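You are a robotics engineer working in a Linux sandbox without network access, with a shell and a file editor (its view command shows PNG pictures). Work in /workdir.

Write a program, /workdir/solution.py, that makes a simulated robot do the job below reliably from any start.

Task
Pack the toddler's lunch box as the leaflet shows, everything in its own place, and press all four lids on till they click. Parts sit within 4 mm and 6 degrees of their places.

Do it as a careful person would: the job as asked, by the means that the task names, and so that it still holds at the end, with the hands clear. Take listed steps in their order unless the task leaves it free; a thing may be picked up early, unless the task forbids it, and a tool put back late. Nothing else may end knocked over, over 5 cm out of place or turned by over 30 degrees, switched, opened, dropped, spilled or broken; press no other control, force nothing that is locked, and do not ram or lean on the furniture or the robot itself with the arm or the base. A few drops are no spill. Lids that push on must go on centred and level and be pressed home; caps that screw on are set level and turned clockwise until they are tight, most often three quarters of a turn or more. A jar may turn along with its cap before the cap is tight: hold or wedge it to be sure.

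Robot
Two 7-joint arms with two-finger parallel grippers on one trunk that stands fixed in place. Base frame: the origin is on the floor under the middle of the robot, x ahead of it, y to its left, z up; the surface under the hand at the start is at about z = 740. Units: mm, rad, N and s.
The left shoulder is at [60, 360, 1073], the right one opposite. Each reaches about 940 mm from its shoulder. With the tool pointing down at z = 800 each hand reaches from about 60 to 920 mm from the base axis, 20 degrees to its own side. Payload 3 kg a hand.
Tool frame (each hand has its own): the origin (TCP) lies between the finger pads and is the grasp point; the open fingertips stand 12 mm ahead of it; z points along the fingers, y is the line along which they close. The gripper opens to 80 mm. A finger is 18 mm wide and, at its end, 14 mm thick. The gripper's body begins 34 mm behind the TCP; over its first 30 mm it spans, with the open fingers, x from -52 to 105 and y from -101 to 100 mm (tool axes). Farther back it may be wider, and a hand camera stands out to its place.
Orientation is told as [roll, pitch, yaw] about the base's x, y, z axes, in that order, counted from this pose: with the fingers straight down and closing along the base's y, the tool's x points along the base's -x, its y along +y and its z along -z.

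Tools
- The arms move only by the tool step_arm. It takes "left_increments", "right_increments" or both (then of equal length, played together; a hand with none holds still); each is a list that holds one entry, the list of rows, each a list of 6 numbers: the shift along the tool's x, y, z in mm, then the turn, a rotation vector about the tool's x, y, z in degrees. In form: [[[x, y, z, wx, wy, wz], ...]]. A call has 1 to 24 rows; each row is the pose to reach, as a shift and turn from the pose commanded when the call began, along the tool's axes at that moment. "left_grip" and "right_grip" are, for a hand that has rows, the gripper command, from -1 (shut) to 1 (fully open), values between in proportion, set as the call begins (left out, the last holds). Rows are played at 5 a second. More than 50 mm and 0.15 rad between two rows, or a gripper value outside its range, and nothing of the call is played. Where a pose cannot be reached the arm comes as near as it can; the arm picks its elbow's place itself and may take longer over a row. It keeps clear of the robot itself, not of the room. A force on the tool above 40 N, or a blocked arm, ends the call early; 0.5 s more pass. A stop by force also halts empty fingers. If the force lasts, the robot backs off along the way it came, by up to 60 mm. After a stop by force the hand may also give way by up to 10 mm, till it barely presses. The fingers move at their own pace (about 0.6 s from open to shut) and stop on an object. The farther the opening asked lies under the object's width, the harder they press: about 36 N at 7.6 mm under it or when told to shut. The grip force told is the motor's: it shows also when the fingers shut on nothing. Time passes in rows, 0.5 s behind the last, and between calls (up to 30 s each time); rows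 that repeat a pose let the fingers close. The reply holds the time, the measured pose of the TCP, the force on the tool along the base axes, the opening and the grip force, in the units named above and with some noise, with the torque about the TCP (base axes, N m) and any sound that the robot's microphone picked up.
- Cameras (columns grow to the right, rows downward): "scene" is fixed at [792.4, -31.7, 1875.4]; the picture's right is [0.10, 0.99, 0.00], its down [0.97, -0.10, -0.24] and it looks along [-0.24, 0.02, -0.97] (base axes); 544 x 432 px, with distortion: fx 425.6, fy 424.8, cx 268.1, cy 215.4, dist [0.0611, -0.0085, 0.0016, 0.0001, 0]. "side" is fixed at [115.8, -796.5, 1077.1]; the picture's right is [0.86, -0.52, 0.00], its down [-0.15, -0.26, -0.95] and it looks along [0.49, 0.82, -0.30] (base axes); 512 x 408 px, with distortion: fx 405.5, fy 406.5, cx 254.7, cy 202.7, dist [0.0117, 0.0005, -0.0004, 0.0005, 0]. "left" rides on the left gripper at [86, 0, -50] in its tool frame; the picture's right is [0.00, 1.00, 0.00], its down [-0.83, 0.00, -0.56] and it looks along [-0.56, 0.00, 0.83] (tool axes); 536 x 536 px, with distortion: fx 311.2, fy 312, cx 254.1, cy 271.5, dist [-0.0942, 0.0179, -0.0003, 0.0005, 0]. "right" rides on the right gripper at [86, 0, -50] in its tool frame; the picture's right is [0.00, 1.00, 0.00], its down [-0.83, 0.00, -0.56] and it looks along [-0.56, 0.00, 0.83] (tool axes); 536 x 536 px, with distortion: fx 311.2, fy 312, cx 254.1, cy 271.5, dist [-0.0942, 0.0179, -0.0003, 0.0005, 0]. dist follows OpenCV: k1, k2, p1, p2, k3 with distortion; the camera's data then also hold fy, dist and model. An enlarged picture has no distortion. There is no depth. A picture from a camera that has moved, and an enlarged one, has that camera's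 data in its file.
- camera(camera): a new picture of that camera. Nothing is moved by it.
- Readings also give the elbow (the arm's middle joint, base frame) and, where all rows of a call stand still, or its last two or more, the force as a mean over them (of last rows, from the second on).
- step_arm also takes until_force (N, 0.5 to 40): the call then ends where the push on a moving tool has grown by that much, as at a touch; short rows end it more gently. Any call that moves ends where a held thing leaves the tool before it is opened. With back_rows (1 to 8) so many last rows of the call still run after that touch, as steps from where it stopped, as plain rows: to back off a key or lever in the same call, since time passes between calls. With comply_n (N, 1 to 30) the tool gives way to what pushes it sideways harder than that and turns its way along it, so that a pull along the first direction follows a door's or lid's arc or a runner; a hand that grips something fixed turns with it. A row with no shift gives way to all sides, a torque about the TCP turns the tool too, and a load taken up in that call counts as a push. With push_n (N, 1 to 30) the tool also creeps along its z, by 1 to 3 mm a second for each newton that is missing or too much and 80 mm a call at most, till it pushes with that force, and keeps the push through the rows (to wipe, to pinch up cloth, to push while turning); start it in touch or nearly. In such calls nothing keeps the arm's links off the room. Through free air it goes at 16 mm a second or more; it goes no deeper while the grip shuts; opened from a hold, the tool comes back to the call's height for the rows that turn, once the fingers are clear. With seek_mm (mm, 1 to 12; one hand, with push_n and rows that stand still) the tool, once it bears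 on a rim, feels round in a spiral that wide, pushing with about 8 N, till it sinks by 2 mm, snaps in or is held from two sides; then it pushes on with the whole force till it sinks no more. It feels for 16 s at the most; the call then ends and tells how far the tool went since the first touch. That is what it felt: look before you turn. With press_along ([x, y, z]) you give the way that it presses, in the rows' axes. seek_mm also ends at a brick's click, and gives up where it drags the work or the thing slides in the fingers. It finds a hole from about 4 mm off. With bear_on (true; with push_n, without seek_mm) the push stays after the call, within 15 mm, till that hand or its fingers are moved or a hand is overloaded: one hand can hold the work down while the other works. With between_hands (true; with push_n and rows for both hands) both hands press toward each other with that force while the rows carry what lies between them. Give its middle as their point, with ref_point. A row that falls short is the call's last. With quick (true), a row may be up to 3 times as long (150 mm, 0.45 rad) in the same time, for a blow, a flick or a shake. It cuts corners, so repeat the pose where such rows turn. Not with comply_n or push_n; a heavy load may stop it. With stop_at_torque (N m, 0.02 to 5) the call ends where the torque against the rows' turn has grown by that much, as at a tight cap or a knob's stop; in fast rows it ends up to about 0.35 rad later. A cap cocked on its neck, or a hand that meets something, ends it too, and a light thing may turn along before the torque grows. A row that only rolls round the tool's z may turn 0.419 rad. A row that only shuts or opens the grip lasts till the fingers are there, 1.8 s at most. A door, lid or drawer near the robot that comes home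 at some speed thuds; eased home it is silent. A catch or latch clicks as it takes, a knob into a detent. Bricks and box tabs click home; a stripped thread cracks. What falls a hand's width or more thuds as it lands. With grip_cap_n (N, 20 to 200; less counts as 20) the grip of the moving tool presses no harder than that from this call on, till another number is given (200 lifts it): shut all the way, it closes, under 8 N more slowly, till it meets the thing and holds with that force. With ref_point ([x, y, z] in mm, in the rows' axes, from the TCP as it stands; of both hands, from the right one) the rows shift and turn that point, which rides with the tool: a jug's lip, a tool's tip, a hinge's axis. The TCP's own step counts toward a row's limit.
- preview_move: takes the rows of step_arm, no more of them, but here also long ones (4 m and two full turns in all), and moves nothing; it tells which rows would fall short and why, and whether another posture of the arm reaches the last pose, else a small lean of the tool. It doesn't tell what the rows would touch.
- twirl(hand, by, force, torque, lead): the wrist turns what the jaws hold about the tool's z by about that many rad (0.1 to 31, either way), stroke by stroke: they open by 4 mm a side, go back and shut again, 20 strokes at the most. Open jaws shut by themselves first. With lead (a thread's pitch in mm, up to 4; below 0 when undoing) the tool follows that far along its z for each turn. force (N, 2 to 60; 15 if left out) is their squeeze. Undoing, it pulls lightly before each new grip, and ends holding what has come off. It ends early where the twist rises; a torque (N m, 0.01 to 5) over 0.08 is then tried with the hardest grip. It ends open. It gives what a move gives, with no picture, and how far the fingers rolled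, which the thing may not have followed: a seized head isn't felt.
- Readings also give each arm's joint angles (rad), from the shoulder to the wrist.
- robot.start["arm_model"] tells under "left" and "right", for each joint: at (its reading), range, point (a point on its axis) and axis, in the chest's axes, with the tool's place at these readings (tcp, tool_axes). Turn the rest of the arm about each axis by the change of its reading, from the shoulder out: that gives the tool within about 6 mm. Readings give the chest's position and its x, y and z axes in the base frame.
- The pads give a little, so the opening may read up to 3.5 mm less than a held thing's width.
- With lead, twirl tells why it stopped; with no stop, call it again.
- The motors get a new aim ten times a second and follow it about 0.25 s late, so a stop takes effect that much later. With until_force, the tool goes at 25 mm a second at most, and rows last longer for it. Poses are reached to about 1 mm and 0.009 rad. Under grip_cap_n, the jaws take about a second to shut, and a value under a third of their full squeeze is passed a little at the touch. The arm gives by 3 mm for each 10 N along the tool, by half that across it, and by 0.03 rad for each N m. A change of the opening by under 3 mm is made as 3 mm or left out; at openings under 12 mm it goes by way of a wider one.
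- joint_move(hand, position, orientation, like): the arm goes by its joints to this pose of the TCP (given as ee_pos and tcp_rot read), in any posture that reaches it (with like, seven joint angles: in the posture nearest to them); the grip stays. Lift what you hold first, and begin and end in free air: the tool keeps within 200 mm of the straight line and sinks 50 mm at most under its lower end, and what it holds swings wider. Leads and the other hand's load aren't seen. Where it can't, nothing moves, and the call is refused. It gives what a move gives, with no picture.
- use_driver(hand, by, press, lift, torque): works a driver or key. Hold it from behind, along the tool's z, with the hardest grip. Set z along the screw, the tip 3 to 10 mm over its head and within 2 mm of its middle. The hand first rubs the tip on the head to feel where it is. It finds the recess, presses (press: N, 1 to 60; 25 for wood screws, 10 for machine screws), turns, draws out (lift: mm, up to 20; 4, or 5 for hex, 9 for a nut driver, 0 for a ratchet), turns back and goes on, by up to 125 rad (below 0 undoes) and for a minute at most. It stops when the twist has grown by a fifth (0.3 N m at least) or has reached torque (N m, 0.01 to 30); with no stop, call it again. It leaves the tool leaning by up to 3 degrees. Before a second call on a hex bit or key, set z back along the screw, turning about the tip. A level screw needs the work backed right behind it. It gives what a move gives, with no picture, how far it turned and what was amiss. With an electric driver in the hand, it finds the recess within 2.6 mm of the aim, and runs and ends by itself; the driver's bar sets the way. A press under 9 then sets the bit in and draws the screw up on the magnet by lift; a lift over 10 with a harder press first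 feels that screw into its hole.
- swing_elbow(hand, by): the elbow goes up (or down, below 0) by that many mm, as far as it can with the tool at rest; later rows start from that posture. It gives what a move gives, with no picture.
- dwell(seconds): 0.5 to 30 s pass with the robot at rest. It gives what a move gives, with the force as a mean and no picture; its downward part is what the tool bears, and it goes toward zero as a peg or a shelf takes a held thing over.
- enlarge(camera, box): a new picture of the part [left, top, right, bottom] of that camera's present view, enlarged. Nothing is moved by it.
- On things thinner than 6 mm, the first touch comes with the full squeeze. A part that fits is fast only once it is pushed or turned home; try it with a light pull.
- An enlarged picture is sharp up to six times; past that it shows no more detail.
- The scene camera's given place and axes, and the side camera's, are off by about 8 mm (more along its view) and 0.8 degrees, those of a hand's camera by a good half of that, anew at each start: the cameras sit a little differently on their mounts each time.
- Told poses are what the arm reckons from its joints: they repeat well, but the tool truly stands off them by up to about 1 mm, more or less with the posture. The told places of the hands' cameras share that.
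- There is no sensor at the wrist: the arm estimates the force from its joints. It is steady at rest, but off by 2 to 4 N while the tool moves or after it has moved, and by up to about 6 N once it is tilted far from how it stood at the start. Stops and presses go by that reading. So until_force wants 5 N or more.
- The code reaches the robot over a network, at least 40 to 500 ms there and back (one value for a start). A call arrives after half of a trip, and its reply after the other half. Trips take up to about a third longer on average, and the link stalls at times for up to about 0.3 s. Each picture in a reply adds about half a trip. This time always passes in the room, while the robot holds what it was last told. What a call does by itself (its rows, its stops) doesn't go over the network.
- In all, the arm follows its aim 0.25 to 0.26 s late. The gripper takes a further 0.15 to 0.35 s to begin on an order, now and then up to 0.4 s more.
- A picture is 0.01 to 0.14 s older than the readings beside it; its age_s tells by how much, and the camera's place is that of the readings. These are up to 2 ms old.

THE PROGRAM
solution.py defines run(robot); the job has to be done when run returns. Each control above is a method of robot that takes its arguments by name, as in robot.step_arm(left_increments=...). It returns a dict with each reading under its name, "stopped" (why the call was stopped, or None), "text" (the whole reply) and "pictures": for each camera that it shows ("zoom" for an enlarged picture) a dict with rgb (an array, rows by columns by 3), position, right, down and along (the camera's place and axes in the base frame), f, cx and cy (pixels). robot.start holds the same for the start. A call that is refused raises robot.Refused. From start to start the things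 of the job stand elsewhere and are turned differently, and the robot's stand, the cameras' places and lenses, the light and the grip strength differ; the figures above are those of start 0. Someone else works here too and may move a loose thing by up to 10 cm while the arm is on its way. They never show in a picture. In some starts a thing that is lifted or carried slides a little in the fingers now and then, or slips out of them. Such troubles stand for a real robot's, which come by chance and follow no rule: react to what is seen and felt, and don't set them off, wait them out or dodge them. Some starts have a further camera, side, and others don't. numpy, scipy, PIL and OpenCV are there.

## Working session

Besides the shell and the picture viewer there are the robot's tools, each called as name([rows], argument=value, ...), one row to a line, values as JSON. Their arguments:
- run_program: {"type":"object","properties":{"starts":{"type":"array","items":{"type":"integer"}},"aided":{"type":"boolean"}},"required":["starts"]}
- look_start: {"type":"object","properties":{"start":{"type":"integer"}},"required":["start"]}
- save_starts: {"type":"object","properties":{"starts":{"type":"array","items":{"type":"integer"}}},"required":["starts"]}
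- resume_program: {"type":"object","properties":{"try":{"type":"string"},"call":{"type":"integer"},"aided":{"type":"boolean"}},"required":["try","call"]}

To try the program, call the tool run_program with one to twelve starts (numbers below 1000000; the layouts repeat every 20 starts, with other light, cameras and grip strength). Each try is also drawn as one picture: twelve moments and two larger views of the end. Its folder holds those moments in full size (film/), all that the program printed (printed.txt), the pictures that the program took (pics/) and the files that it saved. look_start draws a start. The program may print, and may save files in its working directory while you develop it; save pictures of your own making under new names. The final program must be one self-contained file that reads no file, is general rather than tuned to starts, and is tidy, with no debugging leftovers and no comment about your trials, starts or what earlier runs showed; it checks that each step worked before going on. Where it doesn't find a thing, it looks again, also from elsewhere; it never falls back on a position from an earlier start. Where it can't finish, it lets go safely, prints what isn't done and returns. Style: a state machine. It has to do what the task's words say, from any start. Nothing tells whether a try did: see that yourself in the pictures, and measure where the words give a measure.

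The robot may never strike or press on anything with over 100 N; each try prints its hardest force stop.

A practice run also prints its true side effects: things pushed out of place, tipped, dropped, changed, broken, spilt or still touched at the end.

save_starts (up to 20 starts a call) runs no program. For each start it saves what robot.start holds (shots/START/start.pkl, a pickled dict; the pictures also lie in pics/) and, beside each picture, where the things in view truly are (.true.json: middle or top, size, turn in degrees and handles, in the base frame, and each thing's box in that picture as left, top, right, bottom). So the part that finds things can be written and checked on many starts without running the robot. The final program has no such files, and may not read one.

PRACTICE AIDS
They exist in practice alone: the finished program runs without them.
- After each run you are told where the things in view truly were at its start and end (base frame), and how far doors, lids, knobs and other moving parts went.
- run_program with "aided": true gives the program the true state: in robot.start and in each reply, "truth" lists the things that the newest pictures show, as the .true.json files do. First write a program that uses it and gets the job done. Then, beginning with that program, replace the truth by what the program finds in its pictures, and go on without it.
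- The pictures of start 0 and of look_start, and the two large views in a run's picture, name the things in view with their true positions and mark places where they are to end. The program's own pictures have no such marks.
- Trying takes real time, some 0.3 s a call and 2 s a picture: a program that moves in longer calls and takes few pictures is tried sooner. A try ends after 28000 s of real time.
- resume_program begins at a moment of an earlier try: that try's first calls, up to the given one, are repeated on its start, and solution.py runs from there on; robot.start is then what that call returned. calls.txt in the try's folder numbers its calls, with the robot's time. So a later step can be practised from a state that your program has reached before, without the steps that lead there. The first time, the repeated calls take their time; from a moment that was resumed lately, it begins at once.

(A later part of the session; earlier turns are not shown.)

run_program(starts=[382,383,384,385,386,387,388,389,390,391], aided=true)

```text
start 382: the program ran to its end; ended at 859 s after 469 calls; force stops 0; side effects: none; picture: runs/078_start382/film.png
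truly, at the start (base frame, mm): lunch box middle [709.0, -116.0, 768.0], turned -83.0 degrees; long divider middle [796.0, 190.0, 764.0], turned -90.0 degrees; short divider middle [724.0, 190.0, 764.0], turned -90.0 degrees; short divider middle [760.0, 190.0, 764.0], turned -90.0 degrees; purple snack pot middle [581.0, -411.0, 759.0], turned 105.0 degrees; green snack pot middle [559.0, -571.0, 759.0], turned -133.0 degrees; orange snack pot middle [592.0, -299.0, 759.0], turned -82.0 degrees; sandwich square middle [632.0, 90.0, 759.0], turned 160.0 degrees; rice cake middle [437.0, 232.0, 748.0], turned -138.0 degrees; sandwich square middle [657.0, 365.0, 757.0], turned -98.0 degrees; rice cake middle [873.0, 170.0, 748.0], turned -147.0 degrees; mini muffin middle [530.0, 170.0, 770.0], turned -127.0 degrees; ice pack middle [782.0, 63.0, 763.0], turned 179.0 degrees; chunky spoon middle [527.0, -114.0, 748.0], turned 139.0 degrees; chunky fork middle [507.0, -206.0, 748.0], turned 16.0 degrees; snack pot lid middle [496.0, -288.0, 745.0], turned 75.0 degrees
truly, at the end (base frame, mm): lunch box middle [710.0, -115.0, 768.0], turned -83.0 degrees; long divider middle [691.0, -102.0, 762.0], turned -83.0 degrees; short divider middle [695.0, -137.0, 762.0], turned 7.0 degrees; short divider middle [687.0, -69.0, 762.0], turned 7.0 degrees; purple snack pot middle [716.0, -29.0, 763.0], turned 126.0 degrees; green snack pot middle [725.0, -97.0, 763.0], turned -81.0 degrees; orange snack pot middle [731.0, -165.0, 763.0], turned -60.0 degrees; sandwich square middle [650.0, -38.0, 777.0], turned -173.0 degrees; rice cake middle [665.0, -176.0, 752.0], turned 109.0 degrees; sandwich square middle [651.0, -39.0, 755.0], turned -83.0 degrees; rice cake middle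 [664.0, -175.0, 768.0], turned -110.0 degrees; mini muffin middle [659.0, -105.0, 764.0], turned -90.0 degrees; ice pack middle [704.0, -220.0, 767.0], turned -174.0 degrees; chunky spoon middle [770.0, -49.0, 752.0], turned -84.0 degrees; chunky fork middle [783.0, -165.0, 752.0], turned -83.0 degrees; snack pot lid middle [716.0, -29.0, 781.0], turned 90.0 degrees

start 383: the program ran to its end; ended at 970 s after 513 calls; force stops 0; side effects: none; picture: runs/078_start383/film.png
truly, at the start (base frame, mm): lunch box middle [645.0, -50.0, 768.0], turned -90.0 degrees; long divider middle [845.0, 220.0, 764.0], turned -89.0 degrees; short divider middle [773.0, 218.0, 764.0], turned -89.0 degrees; short divider middle [809.0, 219.0, 764.0], turned -89.0 degrees; purple snack pot middle [508.0, -259.0, 759.0], turned -78.0 degrees; green snack pot middle [559.0, -379.0, 759.0], turned -61.0 degrees; orange snack pot middle [597.0, -272.0, 759.0], turned -96.0 degrees; sandwich square middle [605.0, 449.0, 751.0], turned 128.0 degrees; rice cake middle [491.0, 172.0, 754.0], turned 69.0 degrees; sandwich square middle [488.0, 98.0, 756.0], turned -172.0 degrees; rice cake middle [593.0, 257.0, 758.0], turned 103.0 degrees; mini muffin middle [472.0, 272.0, 762.0], turned 46.0 degrees; ice pack middle [825.0, 57.0, 763.0], turned -2.0 degrees; chunky spoon middle [482.0, -19.0, 748.0], turned -40.0 degrees; chunky fork middle [513.0, -135.0, 748.0], turned -85.0 degrees; snack pot lid middle [818.0, -102.0, 745.0], turned -143.0 degrees
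truly, at the end (base frame, mm): lunch box middle [651.0, -49.0, 768.0], turned -91.0 degrees; long divider middle [634.0, -34.0, 762.0], turned -91.0 degrees; short divider middle [633.0, -69.0, 762.0], turned -1.0 degrees; short divider middle [634.0, 0.0, 762.0], turned -1.0 degrees; purple snack pot middle [667.0, 33.0, 763.0], turned -64.0 degrees; green snack pot middle [667.0, -34.0, 763.0], turned -32.0 degrees; orange snack pot middle [667.0, -104.0, 763.0], turned -82.0 degrees; sandwich square middle [600.0, 35.0, 755.0], turned 89.0 degrees; rice cake middle [597.0, -103.0, 768.0], turned 52.0 degrees; sandwich square middle [600.0, 33.0, 777.0], turned -90.0 degrees; rice cake middle [598.0, -103.0, 752.0], turned 132.0 degrees; mini muffin middle [599.0, -34.0, 764.0], turned -18.0 degrees; ice pack middle [631.0, -152.0, 767.0], turned -1.0 degrees; chunky spoon middle [719.0, 9.0, 752.0], turned -92.0 degrees; chunky fork middle [715.0, -109.0, 752.0], turned -92.0 degrees; snack pot lid middle [667.0, 33.0, 782.0], turned 127.0 degrees

start 384: the program ran to its end; ended at 1042 s after 499 calls; force stops 0; side effects: none; picture: runs/078_start384/film.png
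truly, at the start (base frame, mm): lunch box middle [644.0, 8.0, 768.0], turned -94.0 degrees; long divider middle [791.0, 270.0, 764.0], turned -93.0 degrees; short divider middle [719.0, 274.0, 764.0], turned -93.0 degrees; short divider middle [755.0, 272.0, 764.0], turned -93.0 degrees; purple snack pot middle [604.0, -299.0, 759.0], turned 125.0 degrees; green snack pot middle [614.0, -403.0, 759.0], turned -75.0 degrees; orange snack pot middle [573.0, -189.0, 759.0], turned 66.0 degrees; sandwich square middle [497.0, 367.0, 760.0], turned -69.0 degrees; rice cake middle [596.0, 237.0, 758.0], turned -46.0 degrees; sandwich square middle [481.0, 250.0, 756.0], turned -66.0 degrees; rice cake middle [688.0, 456.0, 748.0], turned -180.0 degrees; mini muffin middle [895.0, 303.0, 760.0], turned 145.0 degrees; ice pack middle [830.0, 33.0, 763.0], turned -66.0 degrees; chunky spoon middle [466.0, 90.0, 748.0], turned -95.0 degrees; chunky fork middle [504.0, -35.0, 748.0], turned -82.0 degrees; snack pot lid middle [480.0, -172.0, 745.0], turned 180.0 degrees
truly, at the end (base frame, mm): lunch box middle [648.0, 10.0, 768.0], turned -94.0 degrees; long divider middle [632.0, 26.0, 762.0], turned -94.0 degrees; short divider middle [629.0, -9.0, 762.0], turned -4.0 degrees; short divider middle [634.0, 60.0, 762.0], turned -5.0 degrees; purple snack pot middle [672.0, 95.0, 763.0], turned 166.0 degrees; green snack pot middle [666.0, 25.0, 763.0], turned -49.0 degrees; orange snack pot middle [659.0, -45.0, 763.0], turned 77.0 degrees; sandwich square middle [604.0, 98.0, 777.0], turned 176.0 degrees; rice cake middle [593.0, -40.0, 752.0], turned -22.0 degrees; sandwich square middle [604.0, 96.0, 755.0], turned 175.0 degrees; rice cake middle [593.0, -40.0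, 768.0], turned -153.0 degrees; mini muffin middle [599.0, 29.0, 764.0], turned 141.0 degrees; ice pack middle [622.0, -91.0, 767.0], turned -4.0 degrees; chunky spoon middle [719.0, 64.0, 752.0], turned -95.0 degrees; chunky fork middle [710.0, -53.0, 752.0], turned -96.0 degrees; snack pot lid middle [666.0, 25.0, 781.0], turned 179.0 degrees

start 385: the program ran to its end; ended at 1040 s after 548 calls; force stops 0; side effects: none; picture: runs/078_start385/film.png
truly, at the start (base frame, mm): lunch box middle [645.0, 0.0, 768.0], turned -90.0 degrees; long divider middle [802.0, 223.0, 764.0], turned -87.0 degrees; short divider middle [730.0, 220.0, 764.0], turned -87.0 degrees; short divider middle [766.0, 222.0, 764.0], turned -87.0 degrees; purple snack pot middle [639.0, -207.0, 759.0], turned -45.0 degrees; green snack pot middle [571.0, -376.0, 759.0], turned -4.0 degrees; orange snack pot middle [560.0, -285.0, 759.0], turned -171.0 degrees; sandwich square middle [866.0, 373.0, 751.0], turned -168.0 degrees; rice cake middle [629.0, 423.0, 753.0], turned -22.0 degrees; sandwich square middle [469.0, 189.0, 751.0], turned -28.0 degrees; rice cake middle [475.0, 313.0, 748.0], turned -77.0 degrees; mini muffin middle [598.0, 520.0, 760.0], turned -150.0 degrees; ice pack middle [816.0, -33.0, 763.0], turned -142.0 degrees; chunky spoon middle [484.0, 64.0, 748.0], turned -111.0 degrees; chunky fork middle [491.0, -49.0, 748.0], turned -142.0 degrees; snack pot lid middle [553.0, -179.0, 745.0], turned 166.0 degrees
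truly, at the end (base frame, mm): lunch box middle [647.0, 2.0, 768.0], turned -90.0 degrees; long divider middle [629.0, 18.0, 762.0], turned -90.0 degrees; short divider middle [629.0, -17.0, 762.0], turned 0.0 degrees; short divider middle [629.0, 52.0, 762.0], turned 0.0 degrees; purple snack pot middle [664.0, 87.0, 763.0], turned -29.0 degrees; green snack pot middle [662.0, 18.0, 763.0], turned 26.0 degrees; orange snack pot middle [663.0, -51.0, 763.0], turned -154.0 degrees; sandwich square middle [595.0, 86.0, 777.0], turned -180.0 degrees; rice cake middle [596.0, -53.0, 768.0], turned 37.0 degrees; sandwich square middle [595.0, 86.0, 755.0], turned -90.0 degrees; rice cake middle [595.0, -53.0, 752.0], turned -62.0 degrees; mini muffin middle [595.0, 17.0, 764.0], turned -150.0 degrees; ice pack middle [628.0, -101.0, 767.0], turned 0.0 degrees; chunky spoon middle [713.0, 62.0, 752.0], turned -90.0 degrees; chunky fork middle [712.0, -57.0, 752.0], turned -91.0 degrees; snack pot lid middle [662.0, 18.0, 781.0], turned -180.0 degrees

start 386: the program ran to its end; ended at 1244 s after 609 calls; force stops 0; side effects: none; picture: runs/078_start386/film.png
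truly, at the start (base frame, mm): lunch box middle [684.0, 46.0, 768.0], turned -90.0 degrees; long divider middle [839.0, 342.0, 764.0], turned -88.0 degrees; short divider middle [767.0, 340.0, 764.0], turned -88.0 degrees; short divider middle [803.0, 341.0, 764.0], turned -88.0 degrees; purple snack pot middle [641.0, -229.0, 759.0], turned -92.0 degrees; green snack pot middle [645.0, -339.0, 759.0], turned 130.0 degrees; orange snack pot middle [717.0, -123.0, 759.0], turned -83.0 degrees; sandwich square middle [641.0, 541.0, 751.0], turned 122.0 degrees; rice cake middle [564.0, 285.0, 758.0], turned 170.0 degrees; sandwich square middle [789.0, 211.0, 751.0], turned 97.0 degrees; rice cake middle [853.0, 78.0, 748.0], turned 104.0 degrees; mini muffin middle [670.0, 187.0, 763.0], turned 171.0 degrees; ice pack middle [847.0, -35.0, 763.0], turned -140.0 degrees; chunky spoon middle [529.0, 155.0, 748.0], turned -38.0 degrees; chunky fork middle [552.0, -28.0, 748.0], turned -106.0 degrees; snack pot lid middle [642.0, -127.0, 745.0], turned -86.0 degrees
truly, at the end (base frame, mm): lunch box middle [652.0, 43.0, 768.0], turned -90.0 degrees; long divider middle [633.0, 58.0, 762.0], turned -90.0 degrees; short divider middle [633.0, 24.0, 762.0], turned 0.0 degrees; short divider middle [634.0, 93.0, 762.0], turned 0.0 degrees; purple snack pot middle [670.0, 126.0, 763.0], turned -78.0 degrees; green snack pot middle [668.0, 58.0, 763.0], turned 159.0 degrees; orange snack pot middle [667.0, -10.0, 763.0], turned -69.0 degrees; sandwich square middle [602.0, 127.0, 777.0], turned 90.0 degrees; rice cake middle [600.0, -10.0, 752.0], turned -145.0 degrees; sandwich square middle [602.0, 129.0, 755.0], turned 90.0 degrees; rice cake middle [599.0, -10.0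, 768.0], turned -78.0 degrees; mini muffin middle [601.0, 59.0, 764.0], turned 8.0 degrees; ice pack middle [633.0, -58.0, 767.0], turned 0.0 degrees; chunky spoon middle [719.0, 102.0, 752.0], turned -91.0 degrees; chunky fork middle [717.0, -15.0, 752.0], turned -90.0 degrees; snack pot lid middle [670.0, 126.0, 782.0], turned -57.0 degrees

start 387: the program ran to its end; ended at 510 s after 255 calls; force stops 0; side effects: none; picture: runs/078_start387/film.png
truly, at the start (base frame, mm): lunch box middle [702.0, 32.0, 768.0], turned -87.0 degrees; long divider middle [844.0, 327.0, 764.0], turned -88.0 degrees; short divider middle [772.0, 325.0, 764.0], turned -88.0 degrees; short divider middle [808.0, 326.0, 764.0], turned -88.0 degrees; purple snack pot middle [549.0, -348.0, 759.0], turned -64.0 degrees; green snack pot middle [641.0, -328.0, 759.0], turned -177.0 degrees; orange snack pot middle [650.0, -139.0, 759.0], turned 4.0 degrees; sandwich square middle [518.0, 327.0, 751.0], turned -157.0 degrees; rice cake middle [611.0, 262.0, 758.0], turned -9.0 degrees; sandwich square middle [564.0, 513.0, 751.0], turned -101.0 degrees; rice cake middle [792.0, 491.0, 748.0], turned -72.0 degrees; mini muffin middle [933.0, 300.0, 760.0], turned -94.0 degrees; ice pack middle [853.0, 29.0, 763.0], turned -114.0 degrees; chunky spoon middle [545.0, 108.0, 748.0], turned 119.0 degrees; chunky fork middle [519.0, -43.0, 748.0], turned 109.0 degrees; snack pot lid middle [537.0, -146.0, 745.0], turned 97.0 degrees
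truly, at the end (base frame, mm): lunch box middle [704.0, 33.0, 768.0], turned -87.0 degrees; long divider middle [685.0, 46.0, 762.0], turned -88.0 degrees; short divider middle [687.0, 12.0, 762.0], turned 2.0 degrees; short divider middle [684.0, 80.0, 762.0], turned 2.0 degrees; purple snack pot middle [549.0, -348.0, 759.0], turned -64.0 degrees; green snack pot middle [641.0, -328.0, 759.0], turned -177.0 degrees; orange snack pot middle [633.0, -131.0, 764.0], turned 56.0 degrees; sandwich square middle [518.0, 327.0, 751.0], turned -157.0 degrees; rice cake middle [611.0, 262.0, 758.0], turned -9.0 degrees; sandwich square middle [564.0, 513.0, 751.0], turned -101.0 degrees; rice cake middle [792.0, 491.0, 748.0], turned -72.0 degrees; mini muffin middle [933.0, 300.0, 760.0], turned -94.0 degrees; ice pack middle [853.0, 29.0, 763.0], turned -114.0 degrees; chunky spoon middle [545.0, 108.0, 748.0], turned 119.0 degrees; chunky fork middle [519.0, -43.0, 748.0], turned 109.0 degrees; snack pot lid middle [537.0, -146.0, 745.0], turned 97.0 degrees

start 388: the program ran to its end; ended at 1212 s after 548 calls; force stops 0; side effects: none; picture: runs/078_start388/film.png
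truly, at the start (base frame, mm): lunch box middle [524.0, 64.0, 768.0], turned -87.0 degrees; long divider middle [635.0, 296.0, 764.0], turned -89.0 degrees; short divider middle [563.0, 295.0, 764.0], turned -89.0 degrees; short divider middle [599.0, 296.0, 764.0], turned -89.0 degrees; purple snack pot middle [448.0, -260.0, 759.0], turned -93.0 degrees; green snack pot middle [450.0, -339.0, 759.0], turned -14.0 degrees; orange snack pot middle [462.0, -127.0, 759.0], turned -80.0 degrees; sandwich square middle [396.0, 476.0, 760.0], turned -170.0 degrees; rice cake middle [803.0, 373.0, 748.0], turned -135.0 degrees; sandwich square middle [426.0, 372.0, 761.0], turned -147.0 degrees; rice cake middle [583.0, 519.0, 748.0], turned -2.0 degrees; mini muffin middle [327.0, 277.0, 760.0], turned 101.0 degrees; ice pack middle [663.0, 54.0, 763.0], turned -103.0 degrees; chunky spoon middle [364.0, 117.0, 748.0], turned 88.0 degrees; chunky fork middle [317.0, -16.0, 748.0], turned -85.0 degrees; snack pot lid middle [346.0, -143.0, 745.0], turned -100.0 degrees
truly, at the end (base frame, mm): lunch box middle [485.0, 60.0, 768.0], turned -87.0 degrees; long divider middle [467.0, 74.0, 762.0], turned -87.0 degrees; short divider middle [469.0, 39.0, 762.0], turned 3.0 degrees; short divider middle [465.0, 108.0, 762.0], turned 3.0 degrees; purple snack pot middle [497.0, 145.0, 763.0], turned -55.0 degrees; green snack pot middle [501.0, 76.0, 763.0], turned 35.0 degrees; orange snack pot middle [504.0, 7.0, 763.0], turned -76.0 degrees; sandwich square middle [431.0, 142.0, 777.0], turned -176.0 degrees; rice cake middle [437.0, 4.0, 752.0], turned -118.0 degrees; sandwich square middle [430.0, 141.0, 755.0], turned -176.0 degrees; rice cake middle [437.0,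 3.0, 768.0], turned 0.0 degrees; mini muffin middle [435.0, 72.0, 764.0], turned 147.0 degrees; ice pack middle [473.0, -42.0, 767.0], turned -178.0 degrees; chunky spoon middle [550.0, 124.0, 752.0], turned -87.0 degrees; chunky fork middle [555.0, 6.0, 752.0], turned -87.0 degrees; snack pot lid middle [504.0, 7.0, 782.0], turned -70.0 degrees

start 389: the program ran to its end; ended at 1108 s after 582 calls; force stops 0; side effects: none; picture: runs/078_start389/film.png
truly, at the start (base frame, mm): lunch box middle [594.0, -94.0, 768.0], turned -87.0 degrees; long divider middle [765.0, 179.0, 764.0], turned -66.0 degrees; short divider middle [700.0, 150.0, 764.0], turned -66.0 degrees; short divider middle [732.0, 165.0, 764.0], turned -66.0 degrees; purple snack pot middle [601.0, -426.0, 759.0], turned -51.0 degrees; green snack pot middle [505.0, -567.0, 759.0], turned -164.0 degrees; orange snack pot middle [611.0, -272.0, 759.0], turned 31.0 degrees; sandwich square middle [441.0, 289.0, 758.0], turned -142.0 degrees; rice cake middle [432.0, 193.0, 754.0], turned 151.0 degrees; sandwich square middle [670.0, 349.0, 751.0], turned 34.0 degrees; rice cake middle [570.0, 179.0, 758.0], turned -96.0 degrees; mini muffin middle [469.0, 74.0, 770.0], turned 76.0 degrees; ice pack middle [757.0, -166.0, 763.0], turned 145.0 degrees; chunky spoon middle [440.0, -28.0, 748.0], turned -93.0 degrees; chunky fork middle [465.0, -178.0, 748.0], turned -91.0 degrees; snack pot lid middle [481.0, -296.0, 745.0], turned -76.0 degrees
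truly, at the end (base frame, mm): lunch box middle [596.0, -94.0, 768.0], turned -87.0 degrees; long divider middle [578.0, -80.0, 762.0], turned -87.0 degrees; short divider middle [579.0, -115.0, 762.0], turned -177.0 degrees; short divider middle [575.0, -46.0, 762.0], turned 3.0 degrees; purple snack pot middle [606.0, -9.0, 763.0], turned -24.0 degrees; green snack pot middle [611.0, -78.0, 763.0], turned -101.0 degrees; orange snack pot middle [614.0, -148.0, 763.0], turned 34.0 degrees; sandwich square middle [540.0, -13.0, 777.0], turned -177.0 degrees; rice cake middle [544.0, -151.0, 768.0], turned 6.0 degrees; sandwich square middle [541.0, -13.0, 755.0], turned 3.0 degrees; rice cake middle [548.0, -151.0, 752.0], turned 177.0 degrees; mini muffin middle [544.0, -83.0, 764.0], turned 20.0 degrees; ice pack middle [583.0, -198.0, 767.0], turned -177.0 degrees; chunky spoon middle [659.0, -31.0, 752.0], turned -88.0 degrees; chunky fork middle [664.0, -149.0, 752.0], turned -87.0 degrees; snack pot lid middle [614.0, -148.0, 781.0], turned -76.0 degrees

start 390: the program ran to its end; ended at 1078 s after 543 calls; force stops 0; side effects: none; picture: runs/078_start390/film.png
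truly, at the start (base frame, mm): lunch box middle [695.0, -100.0, 768.0], turned -90.0 degrees; long divider middle [845.0, 200.0, 764.0], turned -84.0 degrees; short divider middle [773.0, 193.0, 764.0], turned -84.0 degrees; short divider middle [809.0, 196.0, 764.0], turned -84.0 degrees; purple snack pot middle [559.0, -361.0, 759.0], turned -166.0 degrees; green snack pot middle [653.0, -383.0, 759.0], turned 29.0 degrees; orange snack pot middle [572.0, -456.0, 759.0], turned 105.0 degrees; sandwich square middle [873.0, 17.0, 751.0], turned 150.0 degrees; rice cake middle [622.0, 298.0, 758.0], turned 162.0 degrees; sandwich square middle [665.0, 416.0, 751.0], turned 3.0 degrees; rice cake middle [625.0, 125.0, 758.0], turned 107.0 degrees; mini muffin middle [865.0, 365.0, 760.0], turned -106.0 degrees; ice pack middle [871.0, -142.0, 763.0], turned -83.0 degrees; chunky spoon middle [541.0, -37.0, 748.0], turned 83.0 degrees; chunky fork middle [546.0, -176.0, 748.0], turned -96.0 degrees; snack pot lid middle [540.0, -274.0, 745.0], turned -88.0 degrees
truly, at the end (base frame, mm): lunch box middle [657.0, -99.0, 768.0], turned -90.0 degrees; long divider middle [640.0, -85.0, 762.0], turned -90.0 degrees; short divider middle [640.0, -119.0, 762.0], turned 0.0 degrees; short divider middle [640.0, -51.0, 762.0], turned 0.0 degrees; purple snack pot middle [674.0, -16.0, 763.0], turned -136.0 degrees; green snack pot middle [674.0, -85.0, 763.0], turned 59.0 degrees; orange snack pot middle [673.0, -153.0, 763.0], turned 135.0 degrees; sandwich square middle [606.0, -16.0, 777.0], turned 90.0 degrees; rice cake middle [607.0, -154.0, 768.0], turned 57.0 degrees; sandwich square middle [606.0, -15.0, 755.0], turned -89.0 degrees; rice cake middle [606.0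, -154.0, 752.0], turned 47.0 degrees; mini muffin middle [607.0, -84.0, 764.0], turned -92.0 degrees; ice pack middle [641.0, -203.0, 767.0], turned -180.0 degrees; chunky spoon middle [725.0, -41.0, 752.0], turned -90.0 degrees; chunky fork middle [724.0, -158.0, 752.0], turned -90.0 degrees; snack pot lid middle [674.0, -85.0, 782.0], turned -72.0 degrees

start 391: the program ran to its end; ended at 1048 s after 546 calls; force stops 0; side effects: none; picture: runs/078_start391/film.png
truly, at the start (base frame, mm): lunch box middle [649.0, -92.0, 768.0], turned -90.0 degrees; long divider middle [827.0, 202.0, 764.0], turned -91.0 degrees; short divider middle [755.0, 203.0, 764.0], turned -91.0 degrees; short divider middle [791.0, 202.0, 764.0], turned -91.0 degrees; purple snack pot middle [546.0, -547.0, 759.0], turned 98.0 degrees; green snack pot middle [703.0, -273.0, 759.0], turned -24.0 degrees; orange snack pot middle [583.0, -262.0, 759.0], turned 112.0 degrees; sandwich square middle [484.0, 309.0, 757.0], turned -53.0 degrees; rice cake middle [492.0, 189.0, 756.0], turned -142.0 degrees; sandwich square middle [617.0, 384.0, 751.0], turned -129.0 degrees; rice cake middle [507.0, 108.0, 758.0], turned -90.0 degrees; mini muffin middle [648.0, 209.0, 770.0], turned -148.0 degrees; ice pack middle [821.0, -122.0, 763.0], turned -111.0 degrees; chunky spoon middle [481.0, -62.0, 748.0], turned 65.0 degrees; chunky fork middle [499.0, -217.0, 748.0], turned -95.0 degrees; snack pot lid middle [673.0, -444.0, 745.0], turned 169.0 degrees
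truly, at the end (base frame, mm): lunch box middle [652.0, -91.0, 768.0], turned -90.0 degrees; long divider middle [634.0, -76.0, 762.0], turned -90.0 degrees; short divider middle [634.0, -111.0, 762.0], turned 0.0 degrees; short divider middle [635.0, -42.0, 762.0], turned 0.0 degrees; purple snack pot middle [668.0, -6.0, 763.0], turned 143.0 degrees; green snack pot middle [668.0, -76.0, 763.0], turned -9.0 degrees; orange snack pot middle [667.0, -146.0, 763.0], turned 111.0 degrees; sandwich square middle [601.0, -7.0, 777.0], turned -90.0 degrees; rice cake middle [601.0, -145.0, 768.0], turned -157.0 degrees; sandwich square middle [601.0, -7.0, 755.0], turned 180.0 degrees; rice cake middle [600.0, -145.0, 752.0], turned -165.0 degrees; mini muffin middle [601.0, -76.0, 764.0], turned -117.0 degrees; ice pack middle [634.0, -193.0, 767.0], turned 180.0 degrees; chunky spoon middle [719.0, -33.0, 752.0], turned -90.0 degrees; chunky fork middle [717.0, -151.0, 752.0], turned -91.0 degrees; snack pot lid middle [668.0, -6.0, 782.0], turned -146.0 degrees
```

```bash
cd /workdir; for d in runs/078_start*; do echo == $d; awk '/FIND ice pack/{p=1} p' $d/dbg.txt | grep -v '^     #\|^    \|RECOVER\|FIND' | cut -c1-150; done; python ev2.py 078; grep -v 'follow_box\|load_in' runs/078_start387/dbg.txt | awk '/FIND orange/{p=1} p' | cut -c1-200 | head -50
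```

```text
== runs/078_start382
  plan right c29 at[782.   63.3 763. ] pick t0 c5 o39 l0.0 g(-47,p0) place z809 fall19  
ice pack: emulated drop 0.87 at [ 656.1 -224.   878.3]
  SEEK [(array([ 689.6, -151. ,  807.4]), 's0.91', True, 'err[-0.4  1.  -0.6] y0.2 t5/5')] find
  plan right c24 at[ 689.6 -151.   807.4] pick t5 c4 o39 l0.0 g(0,p0) place z809 fall19  
  plan right c1 at[ 821.4 -447.1  746.4] pick t0 c0 o33 l0.0 g(0,p0) place z823 fall0  
box lid: emulated drop 1.00 at [ 709.4 -115.4  871.9]
  SEEK [(array([ 684.4, -124.2,  801.9]), 's0.95', True, '')] find
  plan right c4 at[ 684.4 -124.2  801.9] pick t4 c4 o33 l0.0 g(0,p0) place z823 fall0  
The lunch box is packed and shut.
END #469 t859 cpu56
== runs/078_start383
  plan left c28 at[824.8  58.2 762.7] pick t0 c3 o39 l0.0 g(-34,p0) place z809 fall19  
ice pack: emulated drop 0.74 at [ 620.5 -123.5  875.3]
  SEEK [(array([716.3, -50.8, 815.9]), 's1.00', True, 'err[ 1.3 -0.8 -1.1] y0.5 t7/7')] find
  plan right c24 at[716.3 -50.8 815.9] pick t7 c4 o39 l0.0 g(0,p0) place z809 fall19  
  plan right c1 at[ 768.9 -365.9  746.4] pick t0 c1 o33 l0.0 g(0,p0) place z823 fall0  
box lid: emulated drop 0.98 at [650.  -48.3 872.5]
  SEEK [(array([ 669.4, -101.6,  800.8]), 's0.98', True, '')] find
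  plan left c4 at[ 669.4 -101.6  800.8] pick t4 c3 o33 l0.0 g(0,p0) place z823 fall0  
The lunch box is packed and shut.
END #513 t970 cpu64
== runs/078_start384
  plan left c33 at[829.6  32.  763.1] pick t3 c8 o39 l0.0 g(-47,p0) place z809 fall19  
ice pack: emulated drop 0.82 at [583.4 -80.9 878.4]
  SEEK [(array([673. , -62. , 813.7]), 's0.95', True, 'err[-1.  -1.  -1.3] y0.1 t5/5')] find
  plan left c24 at[673.  -62.  813.7] pick t5 c4 o39 l0.0 g(0,p0) place z809 fall19  
  NUDGE check
  plan right c1 at[ 766.9 -297.4  746.7] pick t0 c1 o33 l0.0 g(0,p0) place z823 fall0  
box lid: emulated drop 0.89 at [646.5  10.2 873.3]
  SEEK [(array([665.4, -42.4, 801. ]), 's0.99', True, '')] find
  plan right c4 at[665.4 -42.4 801. ] pick t4 c3 o33 l0.0 g(0,p0) place z823 fall0  
The lunch box is packed and shut.
END #499 t1042 cpu59
== runs/078_start385
  plan right c25 at[814.4 -33.1 763. ] pick t0 c1 o39 l0.0 g(-34,p0) place z809 fall19  
ice pack: emulated drop 0.86 at [592.7 -99.9 874.7]
  SEEK [(array([657. , -97.2, 798.1]), 's0.97', True, 'err[-2.  -0.2  0.1] y-1.5 t61/60')] find
  plan right c8 at[657.  -97.2 798.1] pick t3 c7 o69 l3.1 g(2,p60) place z761 fall0 VIA [ 620.1 -200.5  749.8] PINCH
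ice pack: it has been laid aside
  SEEK [(array([ 631.2, -199.8,  750.8]), 's0.97', True, 'err[-1.8  0.2  0.8] y0.1 t90/90')] find
  plan right c62 at[ 631.2 -199.8  750.8] pick t0 c1 o65 l0.0 g(0,p90) place z760 fall0 VIA [ 736.1 -183.9  750.1] 
  plan right c59 at[ 720.6 -200.1  750.8] pick t40 c14 o65 l0.0 g(5,p90) place z804 fall0 VIA [ 617.2 -200.   799.1] 
  plan right c29 at[ 640.1 -200.1  799.5] pick t42 c14 o39 l0.0 g(-24,p48) place z785 fall0 VIA [ 640. -200.  740.] 
  plan right c21 at[ 640.3 -199.8  762.4] pick t0 c1 o39 l0.0 g(0,p0) place z809 fall19  
  NUDGE check
  NUDGE check
  plan right c1 at[ 755.6 -398.2  746.6] pick t0 c1 o33 l0.0 g(0,p0) place z823 fall0  
box lid: emulated drop 0.43 at [ 701.8 -203.7  871.8]
  SEEK [(array([ 720.6, -274.6,  746.7]), 's0.93', np.False_, '')] find
  plan right c1 at[ 720.6 -274.6  746.7] pick t0 c1 o33 l0.0 g(0,p0) place z823 fall0  
The lunch box is packed and shut.
END #548 t1040 cpu107
== runs/078_start386
  plan right c41 at[847.6 -34.8 763. ] pick t8 c5 o39 l0.0 g(-35,p8) place z810 fall20  
ice pack: emulated drop 0.53 at [692.6 -57.8 875.6]
  SEEK [(array([824.2, -86.4, 750.4]), 's0.99', True, 'err[ 0.2 -0.4  0.4] y-1.0 t88/90')] find
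  DRAWN BOX True
  plan right c25 at[824.2 -86.4 750.4] pick t1 c11 o65 l2.3 g(-43,p90) place z768 fall6 VIA [823.9 -43.9 756.2] PINCH
ice pack: it has been laid aside
  SEEK [(array([838.3, -59.4, 750.2]), 's1.00', True, 'err[ 0.3 -0.4  0.2] y0.1 t89/90')] find
  plan right c89 at[838.3 -59.4 750.2] pick t9 c20 o65 l1.6 g(45,p90) place z761 fall0 VIA [797.2 -80.  750.1] 
  plan right c64 at[820.1 -79.8 751.9] pick t48 c23 o65 l0.0 g(50,p90) place z849 fall0 VIA [856.1 -76.1 799.1] 
  plan left c28 at[840.1 -60.2 799.3] pick t42 c13 o39 l0.0 g(40,p48) place z795 fall0 VIA [640.  300.  749.9] 
  plan left c21 at[640.2 299.7 772.6] pick t0 c1 o39 l0.0 g(0,p0) place z809 fall19  
ice pack: it did not come up with the hand
  SEEK [(array([640.3, 298.6, 772.7]), 's0.74', np.False_, 'err[ 0.3  0.6 -0.3] y-0.0 t0/0')] find
  plan left c21 at[640.3 298.6 772.7] pick t0 c1 o39 l0.0 g(0,p0) place z809 fall19  
  plan right c1 at[ 802.5 -289.9  746.9] pick t0 c1 o33 l0.0 g(0,p0) place z823 fall0  
box lid: emulated drop 1.00 at [649.7  41.4 872.9]
  SEEK [(array([657.9,  22.7, 802. ]), 's0.99', True, '')] find
  plan right c3 at[657.9  22.7 802. ] pick t4 c3 o33 l0.0 g(0,p0) place z823 fall0  
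The lunch box is packed and shut.
END #609 t1244 cpu100
== runs/078_start387
== runs/078_start388
  plan right c26 at[664.1  54.3 762.8] pick t3 c5 o39 l0.0 g(0,p0) place z809 fall19  
ice pack: emulated drop 0.57 at [554.  -14.8 869.9]
  SEEK [(array([700.4,  -6.3, 762.7]), 's0.91', np.False_, 'err[ 0.4 -0.3 -0.3] y-0.1 t0/180')] find
  DRAWN BOX True
  plan left c104 at[700.4  -6.3 762.7] pick t18 c66 o34 l0.1 g(-48,p8) place z810 fall20  
  plan right c1 at[ 603.8 -263.   746.2] pick t0 c1 o33 l0.0 g(0,p0) place z823 fall0  
box lid: emulated drop 0.93 at [485.1  61.7 872.5]
  SEEK [(array([502. ,  14. , 801.2]), 's0.97', True, '')] find
  plan left c3 at[502.   14.  801.2] pick t4 c3 o33 l0.0 g(0,p0) place z823 fall0  
The lunch box is packed and shut.
END #548 t1212 cpu71
== runs/078_start389
  plan right c22 at[ 756.5 -167.2  762.6] pick t0 c2 o39 l0.0 g(0,p0) place z809 fall19  
ice pack: emulated drop 0.55 at [ 635.3 -189.   869.2]
  SEEK [(array([ 744.3, -162.3,  749.8]), 's0.89', True, 'err[-0.7  0.7 -0.2] y-0.6 t91/90')] find
  plan right c81 at[ 744.3 -162.3  749.8] pick t40 c37 o60 l0.0 g(49,p90) place z848 fall0 VIA [ 782.8 -100.   799.1] 
ice pack: it did not come up with the hand
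  SEEK [(array([ 752.5, -168.8,  749.3]), 's0.98', True, 'err[-0.5  0.2 -0.7] y-0.6 t90/90')] find
  plan right c69 at[ 752.5 -168.8  749.3] pick t3 c10 o65 l1.4 g(44,p90) place z760 fall0 VIA [ 640.  -297.2  750.1] 
  plan right c58 at[ 640.6 -319.4  749.8] pick t40 c13 o65 l0.0 g(49,p90) place z848 fall0 VIA [ 617.2 -320.   799.1] 
  plan right c29 at[ 640.2 -319.2  798.3] pick t42 c14 o39 l0.0 g(-24,p48) place z785 fall0 VIA [ 640. -320.  740.] 
  plan right c21 at[ 640.5 -320.3  761.9] pick t0 c1 o39 l0.0 g(0,p0) place z809 fall19  
  NUDGE check
  plan right c3 at[ 846.8 -451.8  746.7] pick t0 c1 o33 l0.0 g(-15,p0) place z823 fall0  
box lid: emulated drop 0.40 at [ 702.2 -322.5  877.2]
  SEEK [(array([ 744.2, -368.1,  746.2]), 's0.96', np.False_, '')] find
  plan right c1 at[ 744.2 -368.1  746.2] pick t0 c1 o33 l0.0 g(0,p0) place z823 fall0  
The lunch box is packed and shut.
END #582 t1108 cpu97
== runs/078_start390
  plan right c65 at[ 871.  -142.7  762.9] pick t12 c41 o39 l0.0 g(-34,p0) place z809 fall19  
ice pack: emulated drop 0.69 at [ 662.7 -199.6  877.7]
  SEEK [(array([ 880. , -146.6,  762.7]), 's1.00', np.False_, 'err[-0.   0.4 -0.3] y-0.0 t0/0')] find
  plan right c92 at[ 880.  -146.6  762.7] pick t16 c68 o34 l0.0 g(-34,p0) place z809 fall19  
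  plan right c79 at[ 878.8 -146.   762.8] pick t14 c42 o39 l0.0 g(-48,p8) place z810 fall20  
  plan right c1 at[ 804.1 -417.2  746.9] pick t0 c1 o33 l0.0 g(0,p0) place z823 fall0  
box lid: emulated drop 0.42 at [ 730.3 -259.   871.8]
  SEEK [(array([ 759.9, -322.5,  776.7]), 's0.96', True, '')] find
  plan right c7 at[ 759.9 -322.5  776.7] pick t12 c6 o33 l0.0 g(0,p0) place z823 fall0  
The lunch box is packed and shut.
END #543 t1078 cpu74
== runs/078_start391
  plan right c22 at[ 821.5 -121.3  762.8] pick t0 c0 o39 l0.0 g(-18,p0) place z809 fall19  
ice pack: emulated drop 0.99 at [ 613.8 -193.6  873. ]
  SEEK [(array([ 673. , -192.6,  797. ]), 's0.99', True, 'err[-0.   0.4  0. ] y0.2 t55/55')] find
  plan right c15 at[ 673.  -192.6  797. ] pick t5 c5 o69 l0.0 g(-43,p60) place z760 fall0 VIA [ 661.3 -320.1  747.2] PINCH
ice pack: it has been laid aside
  SEEK [(array([ 673.9, -319.8,  749.5]), 's0.93', True, 'err[-0.1  0.2 -0.5] y-0.2 t90/90')] find
  plan right c60 at[ 673.9 -319.8  749.5] pick t48 c18 o65 l0.0 g(50,p90) place z849 fall0 VIA [842.8 -40.  799.1] 
  plan left c29 at[820.  -39.7 798.5] pick t42 c14 o39 l0.0 g(24,p48) place z795 fall0 VIA [580.  180.  749.7] 
  plan right c23 at[580.8 180.4 773.5] pick t0 c2 o39 l0.0 g(0,p0) place z809 fall19  
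  NUDGE check
  NUDGE check
  plan right c10 at[ 864.4 -472.6  746.6] pick t3 c8 o33 l0.0 g(-15,p0) place z823 fall0  
box lid: emulated drop 0.50 at [ 735.7 -265.4  879.4]
  SEEK [(array([ 780.2, -314.2,  746.5]), 's0.95', np.False_, '')] find
  plan right c1 at[ 780.2 -314.2  746.5] pick t0 c0 o33 l0.0 g(0,p0) place z823 fall0  
The lunch box is packed and shut.
END #546 t1048 cpu89
078_start382 15 parts; worst ['mini muffin 2.7', 'orange snack pot 2.4', 'sandwich square 2.4'] angle 1
078_start383 15 parts; worst ['sandwich square 2.6', 'snack pot lid 1.6', 'rice cake 1.6'] angle 1
078_start384 15 parts; worst ['purple snack pot 3.9', 'snack pot lid 2.3', 'green snack pot 2.2'] angle 2
078_start385 15 parts; worst ['purple snack pot 2.1', 'snack pot lid 1.7', 'orange snack pot 1.6'] angle 1
078_start386 15 parts; worst ['sandwich square 2.9', 'snack pot lid 2.6', 'purple snack pot 2.5'] angle 1
078_start387 3 parts; worst ['short divider 1.1', 'long divider 0.6', 'short divider 0.1'] angle 1
078_start388 15 parts; worst ['chunky spoon 2.5', 'sandwich square 2.2', 'mini muffin 2.2'] angle 180
078_start389 15 parts; worst ['rice cake 3.4', 'chunky fork 1.5', 'purple snack pot 1.4'] angle 1
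078_start390 15 parts; worst ['ice pack 2.2', 'chunky spoon 1.7', 'snack pot lid 1.7'] angle 1
078_start391 15 parts; worst ['chunky fork 2.0', 'snack pot lid 1.7', 'purple snack pot 1.6'] angle 1
FIND orange pot #99 t213 cpu32 j3 0.0 0.1
  plan right c10 at[ 649.7 -138.8  759. ] pick t0 c0 o69 l0.0 g(0,p0) place z793 fall10  
    relocate orange pot v102 s1.00 n114 d[-0.6 -0.9  0. ] a1.8 err[-0.9 -0.7  0. ] y0.0 t0/0
    close_in orange pot v104 s1.00 n113 d[ 0.2  0.2 -0.1] a0.0 err[-0.7 -0.5 -0.1] y0.0 t0/0
    grasp #107 w47.8/33.3
     #108 r [ 649.3 -139.6  855.2] F[1.5 0.9 1.3] w38.1/0.0 row 8 (right hand): the held thing left the tool; the commanded  
orange pot: it did not come up with the hand
RECOVER orange pot #112 t236 cpu32 j3 0.3 0.3
  SEEK [(array([ 632.7, -130.9,  762.3]), 's0.95', True, 'err[-0.3  0.1 -1.7] y0.0 t87/87')] find
FIND orange pot #122 t253 cpu34 j3 0.3 0.5
orange pot: there is none that a hand can take
RECOVER orange pot #122 t253 cpu34 j3 0.3 0.5
FIND orange pot #122 t253 cpu34 j3 0.3 0.5
     #134 unwind
orange pot: there is none that a hand can take
RECOVER orange pot #142 t291 cpu35 j3 0.3 0.7
FIND orange pot #142 t291 cpu35 j3 0.3 0.7
orange pot: there is none that a hand can take
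RECOVER orange pot #148 t302 cpu37 j3 0.3 1.1
FIND orange pot #148 t302 cpu37 j3 0.3 1.1
     #151 unwind
  plan right c10 at[ 633.7 -132.4  759. ] pick t0 c0 o69 l0.0 g(0,p0) place z793 fall10  
    relocate orange pot v170 s0.28 n111 d[-1.9 -0.6 -0. ] a144.3 err[-1.2 -2.  -5. ] y0.0 t0/87
    relocate orange pot v172 s0.28 n222 d[-2.3 -1.3 -0. ] a32.4 err[-1.6 -2.7 -5. ] y0.0 t0/87
orange pot: it is no longer where it was
  SEEK [(array([ 632.9, -130.9,  762.7]), 's0.97', True, 'err[-0.1  0.1 -1.3] y0.0 t88/87')] find
FIND orange pot #178 t361 cpu41 j3 0.4 0.5
orange pot: there is none that a hand can take
RECOVER orange pot #178 t361 cpu41 j3 0.4 0.5
FIND orange pot #178 t361 cpu41 j3 0.4 0.5
     #190 unwind
orange pot: there is none that a hand can take
RECOVER orange pot #198 t399 cpu42 j3 0.3 0.6
FIND orange pot #198 t399 cpu42 j3 0.3 0.6
orange pot: there is none that a hand can take
RECOVER orange pot #204 t410 cpu44 j3 0.3 1.0
FIND orange pot #204 t410 cpu44 j3 0.3 1.0
     #207 unwind
orange pot: there is none that a hand can take
RECOVER orange pot #224 t450 cpu45 j3 0.4 0.2
FIND orange pot #224 t450 cpu45 j3 0.4 0.2
orange pot: there is none that a hand can take
RECOVER orange pot #230 t461 cpu47 j3 0.4 0.6
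FIND orange pot #230 t461 cpu47 j3 0.4 0.6
     #242 unwind
  plan right c10 at[ 633.7 -132.3  759. ] pick t0 c0 o69 l0.0 g(0,p0) place z793 fall10  
    relocate orange pot v252 s0.26 n111 d[-2.7 -1.8 -0. ] a0.6 err[-2.  -3.1 -5. ] y0.0 t0/87
    relocate orange pot v254 s0.27 n225 d[-1.3 -0.5 -0. ] a45.9 err[-0.6 -1.7 -5. ] y0.0 t0/87
orange pot: it is no longer where it was
Not done: orange pot, green pot, purple pot, pot lid, pot lid, pot lid, muffin, rice cake, sandwich, rice cake, sandwich, fork, spoon, ice pack, box lid
```

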